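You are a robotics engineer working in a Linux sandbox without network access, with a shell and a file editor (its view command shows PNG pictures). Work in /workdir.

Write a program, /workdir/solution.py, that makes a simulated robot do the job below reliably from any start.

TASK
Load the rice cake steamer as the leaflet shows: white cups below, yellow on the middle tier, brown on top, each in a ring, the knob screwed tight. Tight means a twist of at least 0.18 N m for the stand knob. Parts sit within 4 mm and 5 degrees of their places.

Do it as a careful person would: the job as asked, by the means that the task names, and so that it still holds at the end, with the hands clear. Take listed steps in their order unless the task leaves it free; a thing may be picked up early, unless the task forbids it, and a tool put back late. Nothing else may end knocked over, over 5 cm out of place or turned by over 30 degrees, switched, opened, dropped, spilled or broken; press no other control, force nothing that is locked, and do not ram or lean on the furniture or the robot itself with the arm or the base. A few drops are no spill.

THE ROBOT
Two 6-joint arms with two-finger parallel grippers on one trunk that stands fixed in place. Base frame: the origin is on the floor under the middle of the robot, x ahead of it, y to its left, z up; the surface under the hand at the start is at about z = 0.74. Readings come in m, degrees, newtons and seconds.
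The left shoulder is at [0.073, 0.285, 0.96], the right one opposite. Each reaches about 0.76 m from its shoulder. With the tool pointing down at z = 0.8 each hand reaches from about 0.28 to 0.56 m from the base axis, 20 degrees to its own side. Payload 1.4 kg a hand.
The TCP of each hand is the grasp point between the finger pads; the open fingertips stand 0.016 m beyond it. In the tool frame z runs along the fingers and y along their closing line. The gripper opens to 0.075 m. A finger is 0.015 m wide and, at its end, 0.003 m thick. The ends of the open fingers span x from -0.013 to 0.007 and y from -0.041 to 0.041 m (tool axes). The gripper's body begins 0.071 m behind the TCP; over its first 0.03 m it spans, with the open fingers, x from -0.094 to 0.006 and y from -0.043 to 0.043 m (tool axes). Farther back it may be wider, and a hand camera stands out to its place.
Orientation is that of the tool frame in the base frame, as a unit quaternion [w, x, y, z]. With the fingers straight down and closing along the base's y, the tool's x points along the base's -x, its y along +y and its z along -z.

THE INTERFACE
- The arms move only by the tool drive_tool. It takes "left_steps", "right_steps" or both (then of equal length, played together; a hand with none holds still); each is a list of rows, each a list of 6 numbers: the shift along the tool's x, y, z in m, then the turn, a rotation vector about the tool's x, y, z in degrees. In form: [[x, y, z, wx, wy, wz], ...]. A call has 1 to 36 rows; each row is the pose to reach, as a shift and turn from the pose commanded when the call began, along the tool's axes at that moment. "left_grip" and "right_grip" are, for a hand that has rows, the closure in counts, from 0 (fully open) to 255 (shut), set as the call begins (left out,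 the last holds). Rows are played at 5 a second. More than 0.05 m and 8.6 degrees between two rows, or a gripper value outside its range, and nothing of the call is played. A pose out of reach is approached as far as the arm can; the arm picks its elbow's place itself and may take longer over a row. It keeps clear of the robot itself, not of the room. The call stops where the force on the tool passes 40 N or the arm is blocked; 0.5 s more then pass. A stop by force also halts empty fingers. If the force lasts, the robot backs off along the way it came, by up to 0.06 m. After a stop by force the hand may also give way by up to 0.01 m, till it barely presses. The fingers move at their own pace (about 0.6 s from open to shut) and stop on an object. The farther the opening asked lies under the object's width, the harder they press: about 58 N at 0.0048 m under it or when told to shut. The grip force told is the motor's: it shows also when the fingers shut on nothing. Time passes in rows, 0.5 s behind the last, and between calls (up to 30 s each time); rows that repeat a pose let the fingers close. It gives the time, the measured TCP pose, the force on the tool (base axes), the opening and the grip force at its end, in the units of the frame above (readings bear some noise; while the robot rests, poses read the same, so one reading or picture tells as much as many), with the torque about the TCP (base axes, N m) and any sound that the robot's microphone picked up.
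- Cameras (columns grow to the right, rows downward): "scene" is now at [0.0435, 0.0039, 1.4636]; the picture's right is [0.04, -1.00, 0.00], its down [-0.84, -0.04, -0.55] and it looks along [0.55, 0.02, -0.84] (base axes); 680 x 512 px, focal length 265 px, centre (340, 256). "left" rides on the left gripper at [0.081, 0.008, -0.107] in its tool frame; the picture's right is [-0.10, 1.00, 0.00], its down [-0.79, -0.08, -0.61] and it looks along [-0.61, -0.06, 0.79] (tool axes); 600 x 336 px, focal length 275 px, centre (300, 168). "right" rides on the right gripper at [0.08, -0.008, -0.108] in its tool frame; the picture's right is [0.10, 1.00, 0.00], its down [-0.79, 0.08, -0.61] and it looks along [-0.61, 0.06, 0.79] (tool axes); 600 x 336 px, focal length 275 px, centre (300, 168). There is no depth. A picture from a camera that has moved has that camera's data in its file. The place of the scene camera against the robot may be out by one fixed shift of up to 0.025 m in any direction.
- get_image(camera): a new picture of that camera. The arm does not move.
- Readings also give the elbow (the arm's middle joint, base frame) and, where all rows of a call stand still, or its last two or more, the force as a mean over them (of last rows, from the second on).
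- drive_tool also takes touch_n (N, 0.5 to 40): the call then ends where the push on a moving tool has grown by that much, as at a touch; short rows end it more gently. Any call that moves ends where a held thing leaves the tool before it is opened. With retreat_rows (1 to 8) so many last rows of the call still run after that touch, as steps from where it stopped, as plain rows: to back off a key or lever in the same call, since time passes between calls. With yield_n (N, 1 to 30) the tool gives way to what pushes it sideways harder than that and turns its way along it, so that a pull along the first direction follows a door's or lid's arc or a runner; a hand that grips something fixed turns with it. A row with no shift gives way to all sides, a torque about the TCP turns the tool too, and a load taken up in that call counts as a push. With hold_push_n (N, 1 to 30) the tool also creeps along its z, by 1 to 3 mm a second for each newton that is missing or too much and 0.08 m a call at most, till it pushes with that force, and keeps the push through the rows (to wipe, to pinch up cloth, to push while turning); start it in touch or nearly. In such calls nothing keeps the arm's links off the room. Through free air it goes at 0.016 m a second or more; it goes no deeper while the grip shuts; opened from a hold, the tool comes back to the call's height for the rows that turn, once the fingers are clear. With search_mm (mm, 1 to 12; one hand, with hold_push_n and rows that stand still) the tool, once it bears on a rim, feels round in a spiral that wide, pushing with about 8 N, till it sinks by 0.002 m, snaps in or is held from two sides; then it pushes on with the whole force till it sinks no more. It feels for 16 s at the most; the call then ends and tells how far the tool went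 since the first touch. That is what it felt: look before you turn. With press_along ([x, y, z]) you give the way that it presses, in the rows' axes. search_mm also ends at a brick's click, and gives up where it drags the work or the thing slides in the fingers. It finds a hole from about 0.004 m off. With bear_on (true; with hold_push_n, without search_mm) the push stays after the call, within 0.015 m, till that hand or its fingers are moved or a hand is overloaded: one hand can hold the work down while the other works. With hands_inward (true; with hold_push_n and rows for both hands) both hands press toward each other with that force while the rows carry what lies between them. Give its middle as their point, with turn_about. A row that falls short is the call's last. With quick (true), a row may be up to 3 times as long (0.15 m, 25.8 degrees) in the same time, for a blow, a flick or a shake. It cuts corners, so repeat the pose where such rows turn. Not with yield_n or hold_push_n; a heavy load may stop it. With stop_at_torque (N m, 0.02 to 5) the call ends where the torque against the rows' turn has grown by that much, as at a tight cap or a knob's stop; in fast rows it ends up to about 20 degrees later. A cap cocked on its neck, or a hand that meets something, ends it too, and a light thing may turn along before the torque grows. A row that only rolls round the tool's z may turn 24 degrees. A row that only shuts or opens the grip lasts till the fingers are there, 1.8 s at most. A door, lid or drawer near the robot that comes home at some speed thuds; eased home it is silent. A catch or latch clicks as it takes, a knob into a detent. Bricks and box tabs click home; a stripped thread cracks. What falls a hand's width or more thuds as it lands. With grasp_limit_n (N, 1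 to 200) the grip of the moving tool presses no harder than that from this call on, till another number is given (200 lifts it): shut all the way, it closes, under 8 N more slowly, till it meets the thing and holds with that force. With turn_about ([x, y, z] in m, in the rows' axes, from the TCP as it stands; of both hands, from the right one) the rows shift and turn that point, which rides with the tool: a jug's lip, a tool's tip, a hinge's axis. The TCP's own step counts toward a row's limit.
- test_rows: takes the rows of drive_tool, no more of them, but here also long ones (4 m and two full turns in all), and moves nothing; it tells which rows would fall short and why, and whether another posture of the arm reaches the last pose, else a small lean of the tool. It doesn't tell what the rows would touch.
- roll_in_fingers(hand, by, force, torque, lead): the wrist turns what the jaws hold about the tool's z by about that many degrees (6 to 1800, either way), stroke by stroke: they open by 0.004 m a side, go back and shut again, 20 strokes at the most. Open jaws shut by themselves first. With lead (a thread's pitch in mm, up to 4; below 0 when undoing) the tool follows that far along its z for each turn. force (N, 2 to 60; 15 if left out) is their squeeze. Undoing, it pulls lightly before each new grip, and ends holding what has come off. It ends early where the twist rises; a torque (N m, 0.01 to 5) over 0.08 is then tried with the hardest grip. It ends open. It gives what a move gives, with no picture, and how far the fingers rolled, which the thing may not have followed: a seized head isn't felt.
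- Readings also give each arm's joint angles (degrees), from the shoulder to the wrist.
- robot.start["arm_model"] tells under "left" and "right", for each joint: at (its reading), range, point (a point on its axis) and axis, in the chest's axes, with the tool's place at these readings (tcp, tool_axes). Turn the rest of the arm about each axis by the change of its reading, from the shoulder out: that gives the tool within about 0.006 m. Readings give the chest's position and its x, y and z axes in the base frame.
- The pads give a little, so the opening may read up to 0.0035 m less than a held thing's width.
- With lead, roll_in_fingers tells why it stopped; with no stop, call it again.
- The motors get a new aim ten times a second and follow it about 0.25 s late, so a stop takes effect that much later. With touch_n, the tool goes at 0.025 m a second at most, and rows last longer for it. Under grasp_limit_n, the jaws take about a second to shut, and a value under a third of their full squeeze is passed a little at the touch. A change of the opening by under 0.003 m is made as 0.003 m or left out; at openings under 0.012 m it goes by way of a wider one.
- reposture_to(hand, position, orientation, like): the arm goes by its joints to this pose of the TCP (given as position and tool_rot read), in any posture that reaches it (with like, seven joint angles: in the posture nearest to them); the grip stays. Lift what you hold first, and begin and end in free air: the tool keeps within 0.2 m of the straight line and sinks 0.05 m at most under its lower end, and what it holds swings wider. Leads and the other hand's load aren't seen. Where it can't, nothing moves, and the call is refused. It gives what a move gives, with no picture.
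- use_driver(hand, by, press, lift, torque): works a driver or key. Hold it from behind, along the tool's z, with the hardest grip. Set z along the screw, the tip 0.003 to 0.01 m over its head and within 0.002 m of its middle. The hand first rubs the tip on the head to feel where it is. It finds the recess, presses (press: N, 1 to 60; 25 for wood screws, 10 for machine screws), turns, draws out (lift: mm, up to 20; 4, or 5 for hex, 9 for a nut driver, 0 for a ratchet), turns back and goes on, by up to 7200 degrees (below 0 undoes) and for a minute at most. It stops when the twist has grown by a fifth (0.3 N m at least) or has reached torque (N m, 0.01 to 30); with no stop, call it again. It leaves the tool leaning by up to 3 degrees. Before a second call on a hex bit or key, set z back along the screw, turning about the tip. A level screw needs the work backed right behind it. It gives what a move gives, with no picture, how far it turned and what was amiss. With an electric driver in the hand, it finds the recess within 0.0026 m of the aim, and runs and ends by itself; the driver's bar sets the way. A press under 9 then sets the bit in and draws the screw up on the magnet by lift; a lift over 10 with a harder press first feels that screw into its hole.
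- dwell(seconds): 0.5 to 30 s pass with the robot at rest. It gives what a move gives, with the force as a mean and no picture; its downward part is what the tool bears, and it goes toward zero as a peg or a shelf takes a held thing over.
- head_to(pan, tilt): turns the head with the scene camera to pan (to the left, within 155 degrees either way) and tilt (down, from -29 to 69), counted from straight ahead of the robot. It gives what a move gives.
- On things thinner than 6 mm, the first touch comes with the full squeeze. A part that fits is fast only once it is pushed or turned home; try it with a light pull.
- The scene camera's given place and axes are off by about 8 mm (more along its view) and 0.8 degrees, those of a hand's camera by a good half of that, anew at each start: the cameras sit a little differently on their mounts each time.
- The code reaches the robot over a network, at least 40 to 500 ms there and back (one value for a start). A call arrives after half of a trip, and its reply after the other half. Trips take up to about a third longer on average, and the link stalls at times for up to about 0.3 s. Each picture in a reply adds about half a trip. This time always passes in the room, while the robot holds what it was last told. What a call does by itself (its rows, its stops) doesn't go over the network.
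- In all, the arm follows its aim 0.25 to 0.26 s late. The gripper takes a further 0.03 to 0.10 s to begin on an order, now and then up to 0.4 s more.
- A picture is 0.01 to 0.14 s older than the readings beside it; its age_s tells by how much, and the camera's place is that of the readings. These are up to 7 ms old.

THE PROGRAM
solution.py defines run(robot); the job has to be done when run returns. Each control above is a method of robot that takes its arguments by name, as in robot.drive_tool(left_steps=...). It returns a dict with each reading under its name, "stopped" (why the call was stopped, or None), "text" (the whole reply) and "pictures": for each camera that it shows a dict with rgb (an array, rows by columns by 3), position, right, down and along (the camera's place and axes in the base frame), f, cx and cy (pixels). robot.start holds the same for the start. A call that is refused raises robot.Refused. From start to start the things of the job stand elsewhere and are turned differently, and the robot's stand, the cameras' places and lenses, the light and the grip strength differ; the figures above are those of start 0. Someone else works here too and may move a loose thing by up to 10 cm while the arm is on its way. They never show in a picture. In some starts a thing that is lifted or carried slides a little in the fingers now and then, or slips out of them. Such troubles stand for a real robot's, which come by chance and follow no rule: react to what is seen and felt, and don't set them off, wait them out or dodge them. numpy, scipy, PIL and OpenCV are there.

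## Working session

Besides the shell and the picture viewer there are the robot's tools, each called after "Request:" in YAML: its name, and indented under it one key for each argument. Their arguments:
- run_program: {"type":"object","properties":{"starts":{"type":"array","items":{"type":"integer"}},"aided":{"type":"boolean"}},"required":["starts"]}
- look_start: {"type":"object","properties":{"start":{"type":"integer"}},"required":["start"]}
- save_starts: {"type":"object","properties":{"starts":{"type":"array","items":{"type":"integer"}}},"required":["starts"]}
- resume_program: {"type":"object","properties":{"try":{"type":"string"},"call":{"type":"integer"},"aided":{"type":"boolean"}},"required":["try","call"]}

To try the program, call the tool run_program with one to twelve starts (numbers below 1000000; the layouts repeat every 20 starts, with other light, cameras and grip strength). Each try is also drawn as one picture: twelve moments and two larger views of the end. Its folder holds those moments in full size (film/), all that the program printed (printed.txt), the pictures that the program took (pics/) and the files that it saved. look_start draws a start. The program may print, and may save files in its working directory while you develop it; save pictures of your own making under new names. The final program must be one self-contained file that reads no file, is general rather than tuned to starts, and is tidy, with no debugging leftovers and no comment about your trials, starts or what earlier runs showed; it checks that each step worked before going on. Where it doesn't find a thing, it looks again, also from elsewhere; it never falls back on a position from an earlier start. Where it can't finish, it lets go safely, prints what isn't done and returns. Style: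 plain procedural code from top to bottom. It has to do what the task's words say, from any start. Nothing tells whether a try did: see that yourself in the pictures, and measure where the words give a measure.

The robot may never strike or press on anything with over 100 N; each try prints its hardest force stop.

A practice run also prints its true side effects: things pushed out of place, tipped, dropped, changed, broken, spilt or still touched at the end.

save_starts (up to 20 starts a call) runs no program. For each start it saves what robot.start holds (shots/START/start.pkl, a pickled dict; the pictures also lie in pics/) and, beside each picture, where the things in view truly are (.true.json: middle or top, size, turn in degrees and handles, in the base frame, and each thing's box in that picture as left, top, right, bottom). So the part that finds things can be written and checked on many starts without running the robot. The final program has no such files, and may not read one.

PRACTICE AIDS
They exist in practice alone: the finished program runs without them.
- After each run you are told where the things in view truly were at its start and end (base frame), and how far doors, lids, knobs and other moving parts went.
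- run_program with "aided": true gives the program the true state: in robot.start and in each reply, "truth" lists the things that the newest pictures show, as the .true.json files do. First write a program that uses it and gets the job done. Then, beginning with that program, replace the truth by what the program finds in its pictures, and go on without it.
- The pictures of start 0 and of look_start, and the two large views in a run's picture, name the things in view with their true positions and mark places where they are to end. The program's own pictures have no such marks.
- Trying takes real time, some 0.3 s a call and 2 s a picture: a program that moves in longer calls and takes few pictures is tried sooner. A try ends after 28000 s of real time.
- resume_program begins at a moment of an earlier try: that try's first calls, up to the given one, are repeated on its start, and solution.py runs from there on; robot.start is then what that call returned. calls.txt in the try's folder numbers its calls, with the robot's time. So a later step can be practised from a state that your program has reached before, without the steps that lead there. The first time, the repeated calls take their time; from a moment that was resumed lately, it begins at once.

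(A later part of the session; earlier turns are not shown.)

Request:
run_program:
  starts: [68,69,70,71,72,73,74,75,76,77,78,79]
  aided: true

```text
start 68: the program ran to its end; ended at 1328 s after 688 calls; force stops 0; side effects: none; picture: runs/034_start68/film.png
truly, at the start (base frame, m): steamer stand middle [0.415, 0.053, 0.829], turned -90.0 degrees; white batter cup middle [0.249, -0.264, 0.764], turned 155.0 degrees; white batter cup middle [0.269, 0.084, 0.764], turned -131.0 degrees; white batter cup middle [0.49, -0.172, 0.764], turned 90.0 degrees; white batter cup middle [0.49, -0.252, 0.764], turned 90.0 degrees; steamer tier middle [0.47, 0.253, 0.771], turned -70.0 degrees; yellow batter cup middle [0.49, -0.332, 0.764], turned 90.0 degrees; yellow batter cup middle [0.371, -0.347, 0.764], turned -22.0 degrees; yellow batter cup middle [0.395, -0.172, 0.764], turned 90.0 degrees; yellow batter cup middle [0.326, -0.259, 0.764], turned 87.0 degrees; steamer tier middle [0.32, 0.388, 0.771], turned -50.0 degrees; brown batter cup middle [0.299, -0.358, 0.764], turned -6.0 degrees; brown batter cup middle [0.398, -0.104, 0.764], turned -84.0 degrees; brown batter cup middle [0.58, -0.289, 0.759], turned -39.0 degrees; brown batter cup middle [0.3, -0.172, 0.764], turned 90.0 degrees; stand knob middle [0.267, 0.009, 0.762], turned 44.0 degrees
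truly, at the end (base frame, m): steamer stand middle [0.415, 0.053, 0.829], turned -90.0 degrees; white batter cup middle [0.377, 0.016, 0.785], turned -172.0 degrees; white batter cup middle [0.45, 0.017, 0.785], turned 60.0 degrees; steamer tier middle [0.415, 0.053, 0.831], turned 91.0 degrees; yellow batter cup middle [0.452, 0.017, 0.827], turned 23.0 degrees; steamer tier middle [0.415, 0.053, 0.873], turned -88.0 degrees; brown batter cup middle [0.379, 0.015, 0.869], turned 56.0 degrees; brown batter cup middle [0.45, 0.089, 0.869], turned -1.0 degrees; brown batter cup middle [0.376, 0.088, 0.869], turned -38.0 degrees; brown batter cup middle [0.453, 0.018, 0.869], turned 118.0 degrees; stand knob middle [0.415, 0.053, 0.906], turned 42.0 degrees; green napkin middle [0.588, -0.514, 0.763], its own corners [[0.603, -0.517, 0.741], [0.621, -0.41, 0.741], [0.556, -0.445, 0.754], [0.571, -0.633, 0.741]], 23% lying open
The steamer is loaded and its knob is tight.

start 69: the program ran to its end; ended at 1275 s after 598 calls; force stops 0; side effects: none; picture: runs/034_start69/film.png
truly, at the start (base frame, m): steamer stand middle [0.365, 0.053, 0.829], turned -90.0 degrees; white batter cup middle [0.195, -0.241, 0.764], turned -41.0 degrees; white batter cup middle [0.266, -0.127, 0.764], turned 143.0 degrees; white batter cup middle [0.458, -0.175, 0.764], turned 128.0 degrees; white batter cup middle [0.44, -0.252, 0.764], turned 90.0 degrees; steamer tier middle [0.42, 0.253, 0.771], turned -70.0 degrees; yellow batter cup middle [0.418, -0.336, 0.764], turned 19.0 degrees; yellow batter cup middle [0.345, -0.332, 0.764], turned 90.0 degrees; yellow batter cup middle [0.345, -0.172, 0.764], turned 90.0 degrees; yellow batter cup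 middle [0.37, -0.263, 0.764], turned 17.0 degrees; steamer tier middle [0.27, 0.388, 0.771], turned -50.0 degrees; brown batter cup middle [0.272, -0.344, 0.764], turned -129.0 degrees; brown batter cup middle [0.376, -0.096, 0.764], turned 157.0 degrees; brown batter cup middle [0.471, -0.078, 0.764], turned 62.0 degrees; brown batter cup middle [0.369, -0.414, 0.754], turned -97.0 degrees; stand knob middle [0.222, 0.066, 0.762], turned 74.0 degrees
truly, at the end (base frame, m): steamer stand middle [0.365, 0.053, 0.829], turned -90.0 degrees; white batter cup middle [0.327, 0.017, 0.785], turned 116.0 degrees; white batter cup middle [0.4, 0.016, 0.785], turned 108.0 degrees; steamer tier middle [0.365, 0.053, 0.831], turned 89.0 degrees; yellow batter cup middle [0.4, 0.016, 0.827], turned -8.0 degrees; steamer tier middle [0.365, 0.054, 0.873], turned 179.0 degrees; brown batter cup middle [0.328, 0.091, 0.869], turned 26.0 degrees; brown batter cup middle [0.4, 0.016, 0.869], turned 152.0 degrees; brown batter cup middle [0.327, 0.018, 0.869], turned 83.0 degrees; brown batter cup middle [0.402, 0.089, 0.869], turned -30.0 degrees; stand knob middle [0.365, 0.053, 0.906], turned 149.0 degrees; green napkin middle [0.538, -0.514, 0.763], its own corners [[0.553, -0.517, 0.741], [0.571, -0.41, 0.741], [0.506, -0.445, 0.754], [0.521, -0.633, 0.741]], 23% lying open
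The steamer is loaded and its knob is tight.

start 70: the program ran to its end; ended at 1530 s after 767 calls; force stops 0; side effects: none; picture: runs/034_start70/film.png
truly, at the start (base frame, m): steamer stand middle [0.468, 0.062, 0.829], turned -90.0 degrees; white batter cup middle [0.323, -0.234, 0.764], turned -136.0 degrees; white batter cup middle [0.322, -0.046, 0.764], turned -31.0 degrees; white batter cup middle [0.542, -0.163, 0.764], turned 90.0 degrees; white batter cup middle [0.552, -0.25, 0.764], turned -142.0 degrees; steamer tier middle [0.524, 0.262, 0.771], turned -70.0 degrees; yellow batter cup middle [0.541, -0.323, 0.764], turned 90.0 degrees; yellow batter cup middle [0.431, -0.317, 0.764], turned 0.0 degrees; yellow batter cup middle [0.447, -0.163, 0.764], turned 90.0 degrees; yellow batter cup middle [0.466, -0.228, 0.764], turned -16.0 degrees; steamer tier middle [0.375, 0.398, 0.771], turned -50.0 degrees; brown batter cup middle [0.351, -0.322, 0.764], turned 90.0 degrees; brown batter cup middle [0.296, -0.145, 0.764], turned 143.0 degrees; brown batter cup middle [0.632, -0.282, 0.759], turned 108.0 degrees; brown batter cup middle [0.435, -0.431, 0.754], turned -5.0 degrees; stand knob middle [0.304, 0.125, 0.762], turned -64.0 degrees
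truly, at the end (base frame, m): steamer stand middle [0.467, 0.063, 0.829], turned -91.0 degrees; white batter cup middle [0.502, 0.026, 0.785], turned 133.0 degrees; white batter cup middle [0.429, 0.027, 0.785], turned -137.0 degrees; steamer tier middle [0.467, 0.063, 0.873], turned -92.0 degrees; yellow batter cup middle [0.428, 0.028, 0.827], turned 133.0 degrees; yellow batter cup middle [0.501, 0.026, 0.827], turned 70.0 degrees; steamer tier middle [0.467, 0.063, 0.831], turned 88.0 degrees; brown batter cup middle [0.428, 0.028, 0.869], turned 136.0 degrees; brown batter cup middle [0.503, 0.099, 0.869], turned -149.0 degrees; brown batter cup middle [0.429, 0.101, 0.869], turned 58.0 degrees; brown batter cup middle [0.501, 0.026, 0.869], turned 102.0 degrees; stand knob middle [0.467, 0.063, 0.906], turned -90.0 degrees
The steamer is loaded and its knob is tight.

start 71: the program ran to its end; ended at 1117 s after 576 calls; force stops 0; side effects: none; picture: runs/034_start71/film.png
truly, at the start (base frame, m): steamer stand middle [0.378, 0.058, 0.829], turned 5.0 degrees; white batter cup middle [0.23, -0.235, 0.764], turned -84.0 degrees; white batter cup middle [0.253, -0.069, 0.764], turned 91.0 degrees; white batter cup middle [0.418, -0.169, 0.764], turned 167.0 degrees; white batter cup middle [0.485, -0.224, 0.764], turned -85.0 degrees; steamer tier middle [0.415, 0.28, 0.771], turned -69.0 degrees; yellow batter cup middle [0.472, -0.297, 0.764], turned 88.0 degrees; yellow batter cup middle [0.354, -0.306, 0.764], turned 91.0 degrees; yellow batter cup middle [0.35, -0.146, 0.764], turned 91.0 degrees; yellow batter cup middle [0.352, -0.226, 0.764], turned 91.0 degrees; steamer tier middle [0.262, 0.412, 0.771], turned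 -49.0 degrees; brown batter cup middle [0.259, -0.309, 0.764], turned 91.0 degrees; brown batter cup middle [0.216, 0.063, 0.764], turned -149.0 degrees; brown batter cup middle [0.443, -0.064, 0.764], turned 91.0 degrees; brown batter cup middle [0.201, -0.167, 0.764], turned 10.0 degrees; stand knob middle [0.258, 0.205, 0.762], turned -124.0 degrees
truly, at the end (base frame, m): steamer stand middle [0.378, 0.058, 0.829], turned 5.0 degrees; white batter cup middle [0.344, 0.019, 0.785], turned 71.0 degrees; white batter cup middle [0.418, 0.026, 0.785], turned -118.0 degrees; steamer tier middle [0.378, 0.058, 0.831], turned 96.0 degrees; yellow batter cup middle [0.419, 0.026, 0.827], turned 111.0 degrees; steamer tier middle [0.379, 0.058, 0.873], turned -174.0 degrees; brown batter cup middle [0.346, 0.016, 0.869], turned 80.0 degrees; brown batter cup middle [0.337, 0.091, 0.869], turned -95.0 degrees; brown batter cup middle [0.411, 0.097, 0.869], turned 26.0 degrees; brown batter cup middle [0.418, 0.026, 0.869], turned -58.0 degrees; stand knob middle [0.378, 0.058, 0.906], turned -126.0 degrees; green napkin middle [0.538, -0.464, 0.763], its own corners [[0.553, -0.467, 0.741], [0.571, -0.36, 0.741], [0.506, -0.395, 0.754], [0.521, -0.583, 0.741]], 23% lying open
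The steamer is loaded and its knob is tight.

start 72: the program ran to its end; ended at 1213 s after 614 calls; force stops 0; side effects: none; picture: runs/034_start72/film.png
truly, at the start (base frame, m): steamer stand middle [0.465, 0.253, 0.829], turned -90.0 degrees; white batter cup middle [0.302, -0.045, 0.764], turned 158.0 degrees; white batter cup middle [0.291, 0.122, 0.764], turned -79.0 degrees; white batter cup middle [0.559, 0.016, 0.764], turned 11.0 degrees; white batter cup middle [0.54, -0.052, 0.764], turned 90.0 degrees; steamer tier middle [0.52, 0.453, 0.771], turned -70.0 degrees; yellow batter cup middle [0.546, -0.166, 0.764], turned -109.0 degrees; yellow batter cup middle [0.455, -0.124, 0.764], turned -64.0 degrees; yellow batter cup middle [0.445, 0.028, 0.764], turned 90.0 degrees; yellow batter cup middle [0.463, -0.041, 0.764], turned 147.0 degrees; steamer tier middle [0.388, 0.678, 0.771], turned 85.0 degrees; brown batter cup middle [0.35, -0.132, 0.764], turned 90.0 degrees; brown batter cup middle [0.403, 0.112, 0.764], turned -11.0 degrees; brown batter cup middle [0.54, 0.108, 0.764], turned 90.0 degrees; brown batter cup middle [0.35, 0.028, 0.764], turned 90.0 degrees; stand knob middle [0.285, 0.225, 0.762], turned -8.0 degrees
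truly, at the end (base frame, m): steamer stand middle [0.465, 0.253, 0.829], turned -90.0 degrees; white batter cup middle [0.427, 0.217, 0.785], turned -130.0 degrees; steamer tier middle [0.464, 0.253, 0.873], turned -93.0 degrees; yellow batter cup middle [0.425, 0.217, 0.827], turned 23.0 degrees; steamer tier middle [0.465, 0.253, 0.831], turned 178.0 degrees; brown batter cup middle [0.498, 0.215, 0.869], turned 134.0 degrees; brown batter cup middle [0.424, 0.219, 0.869], turned 34.0 degrees; brown batter cup middle [0.502, 0.287, 0.869], turned 140.0 degrees; brown batter cup middle [0.428, 0.291, 0.869], turned 87.0 degrees; stand knob middle [0.465, 0.253, 0.906], turned 7.0 degrees
The steamer is loaded and its knob is tight.

start 73: the program ran to its end; ended at 1477 s after 799 calls; force stops 0; side effects: none; picture: runs/034_start73/film.png
truly, at the start (base frame, m): steamer stand middle [0.415, 0.103, 0.829], turned -90.0 degrees; white batter cup middle [0.325, -0.214, 0.764], turned -162.0 degrees; white batter cup middle [0.353, -0.039, 0.764], turned -111.0 degrees; white batter cup middle [0.5, -0.132, 0.764], turned 161.0 degrees; white batter cup middle [0.252, -0.2, 0.764], turned 163.0 degrees; steamer tier middle [0.47, 0.303, 0.771], turned -70.0 degrees; yellow batter cup middle [0.53, -0.271, 0.764], turned 12.0 degrees; yellow batter cup middle [0.436, -0.252, 0.764], turned -32.0 degrees; yellow batter cup middle [0.421, -0.349, 0.754], turned 73.0 degrees; yellow batter cup middle [0.395, -0.178, 0.764], turned -78.0 degrees; steamer tier middle [0.32, 0.438, 0.771], turned -50.0 degrees; brown batter cup middle [0.249, -0.294, 0.764], turned 107.0 degrees; brown batter cup middle [0.29, 0.188, 0.764], turned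 -104.0 degrees; brown batter cup middle [0.542, -0.049, 0.764], turned -37.0 degrees; brown batter cup middle [0.3, -0.122, 0.764], turned 90.0 degrees; stand knob middle [0.284, 0.262, 0.762], turned 138.0 degrees
truly, at the end (base frame, m): steamer stand middle [0.415, 0.105, 0.829], turned -91.0 degrees; white batter cup middle [0.449, 0.068, 0.785], turned 109.0 degrees; steamer tier middle [0.415, 0.104, 0.831], turned 93.0 degrees; steamer tier middle [0.415, 0.104, 0.873], turned -86.0 degrees; brown batter cup middle [0.375, 0.137, 0.869], turned -173.0 degrees; brown batter cup middle [0.448, 0.143, 0.869], turned -146.0 degrees; brown batter cup middle [0.381, 0.064, 0.869], turned -17.0 degrees; brown batter cup middle [0.453, 0.07, 0.869], turned 120.0 degrees; stand knob middle [0.415, 0.105, 0.906], turned 148.0 degrees; green napkin middle [0.588, -0.463, 0.763], its own corners [[0.603, -0.467, 0.741], [0.621, -0.36, 0.741], [0.556, -0.395, 0.754], [0.571, -0.583, 0.741]], 23% lying open
The steamer is loaded and its knob is tight.

start 74: the program ran to its end; ended at 1248 s after 658 calls; force stops 0; side effects: none; picture: runs/034_start74/film.png
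truly, at the start (base frame, m): steamer stand middle [0.468, 0.142, 0.829], turned 97.0 degrees; white batter cup middle [0.33, -0.152, 0.764], turned -10.0 degrees; white batter cup middle [0.297, -0.006, 0.764], turned -170.0 degrees; white batter cup middle [0.544, -0.063, 0.764], turned 91.0 degrees; white batter cup middle [0.579, -0.16, 0.764], turned -94.0 degrees; steamer tier middle [0.516, 0.361, 0.771], turned -69.0 degrees; yellow batter cup middle [0.49, -0.215, 0.764], turned -169.0 degrees; yellow batter cup middle [0.419, -0.251, 0.764], turned -84.0 degrees; yellow batter cup middle [0.378, -0.068, 0.764], turned 111.0 degrees; yellow batter cup middle [0.455, -0.128, 0.764], turned -172.0 degrees; steamer tier middle [0.386, 0.571, 0.771], turned 176.0 degrees; brown batter cup middle [0.314, -0.238, 0.764], turned -126.0 degrees; brown batter cup middle [0.316, 0.217, 0.764], turned -62.0 degrees; brown batter cup middle [0.599, 0.009, 0.764], turned -119.0 degrees; brown batter cup middle [0.5, -0.298, 0.754], turned 48.0 degrees; stand knob middle [0.333, 0.359, 0.762], turned 171.0 degrees
truly, at the end (base frame, m): steamer stand middle [0.468, 0.143, 0.829], turned 97.0 degrees; white batter cup middle [0.435, 0.102, 0.785], turned -151.0 degrees; white batter cup middle [0.508, 0.112, 0.785], turned 154.0 degrees; steamer tier middle [0.468, 0.142, 0.873], turned -81.0 degrees; yellow batter cup middle [0.438, 0.099, 0.827], turned -133.0 degrees; steamer tier middle [0.468, 0.143, 0.831], turned 99.0 degrees; brown batter cup middle [0.498, 0.185, 0.869], turned -142.0 degrees; brown batter cup middle [0.51, 0.112, 0.869], turned -58.0 degrees; brown batter cup middle [0.427, 0.173, 0.869], turned -140.0 degrees; brown batter cup middle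 [0.437, 0.099, 0.869], turned 95.0 degrees; stand knob middle [0.468, 0.143, 0.906], turned 110.0 degrees
The steamer is loaded and its knob is tight.

start 75: the program ran to its end; ended at 2171 s after 913 calls; force stops 0; side effects: none; picture: runs/034_start75/film.png
truly, at the start (base frame, m): steamer stand middle [0.507, 0.059, 0.829], turned -88.0 degrees; white batter cup middle [0.402, -0.249, 0.764], turned 92.0 degrees; white batter cup middle [0.35, 0.083, 0.764], turned 174.0 degrees; white batter cup middle [0.589, -0.163, 0.764], turned 92.0 degrees; white batter cup middle [0.592, -0.243, 0.764], turned 92.0 degrees; steamer tier middle [0.556, 0.261, 0.771], turned -68.0 degrees; yellow batter cup middle [0.577, -0.33, 0.764], turned -144.0 degrees; yellow batter cup middle [0.499, -0.326, 0.764], turned 92.0 degrees; yellow batter cup middle [0.494, -0.166, 0.764], turned 92.0 degrees; yellow batter cup middle [0.484, -0.263, 0.764], turned -93.0 degrees; steamer tier middle [0.402, 0.391, 0.771], turned -48.0 degrees; brown batter cup middle [0.404, -0.329, 0.764], turned 92.0 degrees; brown batter cup middle [0.518, -0.092, 0.764], turned 23.0 degrees; brown batter cup middle [0.679, -0.272, 0.76], turned 123.0 degrees; brown batter cup middle [0.399, -0.169, 0.764], turned 92.0 degrees; stand knob middle [0.378, 0.183, 0.762], turned 1.0 degrees
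truly, at the end (base frame, m): steamer stand middle [0.507, 0.059, 0.829], turned -88.0 degrees; white batter cup middle [0.47, 0.021, 0.785], turned 135.0 degrees; white batter cup middle [0.544, 0.024, 0.785], turned 145.0 degrees; steamer tier middle [0.507, 0.06, 0.831], turned -88.0 degrees; yellow batter cup middle [0.544, 0.025, 0.827], turned -154.0 degrees; yellow batter cup middle [0.47, 0.021, 0.827], turned 114.0 degrees; steamer tier middle [0.506, 0.059, 0.873], turned -89.0 degrees; brown batter cup middle [0.542, 0.096, 0.869], turned 104.0 degrees; brown batter cup middle [0.469, 0.021, 0.869], turned -38.0 degrees; brown batter cup middle [0.68, -0.272, 0.76], turned 123.0 degrees; brown batter cup middle [0.543, 0.023, 0.869], turned 116.0 degrees; stand knob middle [0.378, 0.183, 0.762], turned 1.0 degrees
Not done: the brown cups, the knob

start 76: the program ran to its end; ended at 1405 s after 719 calls; force stops 0; side effects: none; picture: runs/034_start76/film.png
truly, at the start (base frame, m): steamer stand middle [0.514, 0.096, 0.829], turned -90.0 degrees; white batter cup middle [0.4, -0.21, 0.764], turned 90.0 degrees; white batter cup middle [0.399, -0.05, 0.764], turned 90.0 degrees; white batter cup middle [0.59, -0.129, 0.764], turned 90.0 degrees; white batter cup middle [0.59, -0.209, 0.764], turned 90.0 degrees; steamer tier middle [0.568, 0.296, 0.771], turned -70.0 degrees; yellow batter cup middle [0.621, -0.278, 0.764], turned 77.0 degrees; yellow batter cup middle [0.537, -0.307, 0.764], turned 8.0 degrees; yellow batter cup middle [0.495, -0.129, 0.764], turned 90.0 degrees; yellow batter cup middle [0.473, -0.199, 0.764], turned -127.0 degrees; steamer tier middle [0.417, 0.43, 0.771], turned -50.0 degrees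; brown batter cup middle [0.424, -0.31, 0.764], turned -169.0 degrees; brown batter cup middle [0.494, -0.049, 0.764], turned 90.0 degrees; brown batter cup middle [0.596, -0.06, 0.764], turned -73.0 degrees; brown batter cup middle [0.4, -0.13, 0.764], turned 90.0 degrees; stand knob middle [0.367, 0.039, 0.762], turned -167.0 degrees
truly, at the end (base frame, m): steamer stand middle [0.514, 0.096, 0.829], turned -90.0 degrees; white batter cup middle [0.55, 0.061, 0.785], turned 95.0 degrees; white batter cup middle [0.476, 0.06, 0.785], turned 115.0 degrees; steamer tier middle [0.513, 0.097, 0.873], turned -84.0 degrees; yellow batter cup middle [0.552, 0.061, 0.827], turned 1.0 degrees; steamer tier middle [0.513, 0.097, 0.831], turned 92.0 degrees; brown batter cup middle [0.546, 0.138, 0.869], turned -124.0 degrees; brown batter cup middle [0.479, 0.056, 0.869], turned 96.0 degrees; brown batter cup middle [0.553, 0.064, 0.869], turned -125.0 degrees; brown batter cup middle [0.472, 0.131, 0.869], turned 125.0 degrees; stand knob middle [0.514, 0.096, 0.906], turned -173.0 degrees
The steamer is loaded and its knob is tight.

start 77: the program ran to its end; ended at 1892 s after 1106 calls; force stops 0; side effects: none; picture: runs/034_start77/film.png
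truly, at the start (base frame, m): steamer stand middle [0.515, 0.103, 0.829], turned -90.0 degrees; white batter cup middle [0.395, -0.225, 0.764], turned -67.0 degrees; white batter cup middle [0.367, 0.17, 0.764], turned -31.0 degrees; white batter cup middle [0.59, -0.122, 0.764], turned 90.0 degrees; white batter cup middle [0.59, -0.202, 0.764], turned 90.0 degrees; steamer tier middle [0.57, 0.303, 0.771], turned -70.0 degrees; yellow batter cup middle [0.582, -0.312, 0.764], turned -61.0 degrees; yellow batter cup middle [0.495, -0.282, 0.764], turned 90.0 degrees; yellow batter cup middle [0.495, -0.122, 0.764], turned 90.0 degrees; yellow batter cup middle [0.495, -0.202, 0.764], turned 90.0 degrees; steamer tier middle [0.42, 0.438, 0.771], turned -50.0 degrees; brown batter cup middle [0.346, -0.314, 0.764], turned -78.0 degrees; brown batter cup middle [0.363, -0.048, 0.764], turned 28.0 degrees; brown batter cup middle [0.662, -0.065, 0.764], turned -91.0 degrees; brown batter cup middle [0.368, -0.136, 0.764], turned -98.0 degrees; stand knob middle [0.367, 0.269, 0.762], turned -113.0 degrees
truly, at the end (base frame, m): steamer stand middle [0.516, 0.103, 0.829], turned -90.0 degrees; white batter cup middle [0.551, 0.067, 0.785], turned -56.0 degrees; white batter cup middle [0.478, 0.065, 0.785], turned 128.0 degrees; steamer tier middle [0.516, 0.103, 0.831], turned -91.0 degrees; yellow batter cup middle [0.551, 0.067, 0.827], turned 66.0 degrees; yellow batter cup middle [0.479, 0.066, 0.827], turned 119.0 degrees; steamer tier middle [0.516, 0.103, 0.873], turned -91.0 degrees; brown batter cup middle [0.479, 0.068, 0.869], turned -94.0 degrees; brown batter cup middle [0.552, 0.139, 0.869], turned 118.0 degrees; brown batter cup middle [0.48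, 0.139, 0.869], turned -115.0 degrees; brown batter cup middle [0.551, 0.066, 0.869], turned -69.0 degrees; stand knob middle [0.516, 0.103, 0.906], turned -160.0 degrees
The steamer is loaded and its knob is tight.

start 78: the program ran to its end; ended at 1840 s after 1067 calls; force stops 0; side effects: none; picture: runs/034_start78/film.png
truly, at the start (base frame, m): steamer stand middle [0.465, 0.053, 0.829], turned -90.0 degrees; white batter cup middle [0.297, -0.253, 0.764], turned 20.0 degrees; white batter cup middle [0.329, -0.069, 0.764], turned 74.0 degrees; white batter cup middle [0.54, -0.172, 0.764], turned 90.0 degrees; white batter cup middle [0.55, -0.259, 0.764], turned 121.0 degrees; steamer tier middle [0.52, 0.253, 0.771], turned -70.0 degrees; yellow batter cup middle [0.378, -0.363, 0.764], turned 81.0 degrees; yellow batter cup middle [0.462, -0.365, 0.764], turned 151.0 degrees; yellow batter cup middle [0.445, -0.172, 0.764], turned 90.0 degrees; yellow batter cup middle [0.476, -0.261, 0.764], turned -9.0 degrees; steamer tier middle [0.37, 0.388, 0.771], turned -50.0 degrees; brown batter cup middle [0.304, -0.345, 0.764], turned 158.0 degrees; brown batter cup middle [0.454, -0.102, 0.764], turned -142.0 degrees; brown batter cup middle [0.549, -0.081, 0.764], turned -93.0 degrees; brown batter cup middle [0.316, -0.163, 0.764], turned -16.0 degrees; stand knob middle [0.282, 0.119, 0.762], turned 113.0 degrees
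truly, at the end (base frame, m): steamer stand middle [0.465, 0.053, 0.829], turned -90.0 degrees; white batter cup middle [0.5, 0.017, 0.785], turned 103.0 degrees; white batter cup middle [0.427, 0.015, 0.785], turned 115.0 degrees; steamer tier middle [0.465, 0.053, 0.831], turned -90.0 degrees; yellow batter cup middle [0.5, 0.016, 0.827], turned -104.0 degrees; yellow batter cup middle [0.426, 0.016, 0.827], turned 27.0 degrees; steamer tier middle [0.465, 0.053, 0.873], turned -89.0 degrees; brown batter cup middle [0.428, 0.089, 0.869], turned -123.0 degrees; brown batter cup middle [0.502, 0.017, 0.869], turned -171.0 degrees; brown batter cup middle [0.429, 0.014, 0.869], turned -74.0 degrees; brown batter cup middle [0.501, 0.091, 0.869], turned 52.0 degrees; stand knob middle [0.465, 0.053, 0.906], turned 106.0 degrees
The steamer is loaded and its knob is tight.

start 79: the program ran to its end; ended at 1656 s after 825 calls; force stops 0; side effects: none; picture: runs/034_start79/film.png
truly, at the start (base frame, m): steamer stand middle [0.53, 0.138, 0.829], turned -91.0 degrees; white batter cup middle [0.361, -0.156, 0.764], turned -121.0 degrees; white batter cup middle [0.284, 0.067, 0.764], turned 74.0 degrees; white batter cup middle [0.503, -0.314, 0.754], turned -179.0 degrees; white batter cup middle [0.535, -0.148, 0.764], turned 90.0 degrees; steamer tier middle [0.511, 0.357, 0.771], turned -70.0 degrees; yellow batter cup middle [0.535, -0.228, 0.764], turned 90.0 degrees; yellow batter cup middle [0.44, -0.228, 0.764], turned 90.0 degrees; yellow batter cup middle [0.416, -0.07, 0.764], turned 103.0 degrees; yellow batter cup middle [0.44, -0.148, 0.764], turned 90.0 degrees; steamer tier middle [0.361, 0.491, 0.771], turned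 -50.0 degrees; brown batter cup middle [0.296, -0.248, 0.764], turned -26.0 degrees; brown batter cup middle [0.439, 0.012, 0.764], turned 90.0 degrees; brown batter cup middle [0.634, -0.151, 0.754], turned -81.0 degrees; brown batter cup middle [0.344, -0.069, 0.764], turned 90.0 degrees; stand knob middle [0.272, 0.239, 0.762], turned -108.0 degrees
truly, at the end (base frame, m): steamer stand middle [0.53, 0.139, 0.829], turned -91.0 degrees; white batter cup middle [0.565, 0.102, 0.785], turned 84.0 degrees; steamer tier middle [0.529, 0.139, 0.831], turned -91.0 degrees; yellow batter cup middle [0.491, 0.104, 0.827], turned 111.0 degrees; steamer tier middle [0.53, 0.139, 0.873], turned -89.0 degrees; brown batter cup middle [0.565, 0.177, 0.869], turned 87.0 degrees; brown batter cup middle [0.566, 0.104, 0.869], turned 76.0 degrees; brown batter cup middle [0.493, 0.103, 0.869], turned -106.0 degrees; brown batter cup middle [0.491, 0.176, 0.869], turned 130.0 degrees; stand knob middle [0.53, 0.139, 0.906], turned -138.0 degrees
The steamer is loaded and its knob is tight.
```

```bash
cd /workdir; ls; ls runs | tail -20; wc -l parts/*.py
```

```text
build.sh
dev
parts
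pics
runs
shots
solution.py
start0
tmp
033_start60
033_start61
033_start62
033_start63
033_start64
033_start65
033_start66
033_start67
034_start68
034_start69
034_start70
034_start71
034_start72
034_start73
034_start74
034_start75
034_start76
034_start77
034_start78
034_start79
   64 parts/00_head.py
  117 parts/10_kin.py
  181 parts/20_cam.py
   99 parts/25_rims.py
  177 parts/30_space.py
  228 parts/40_move.py
  172 parts/50_calib.py
  266 parts/55_find.py
  115 parts/60_plan.py
  311 parts/70_cups.py
   96 parts/75_tiers.py
  101 parts/80_knob.py
   32 parts/90_run.py
 1959 total
```

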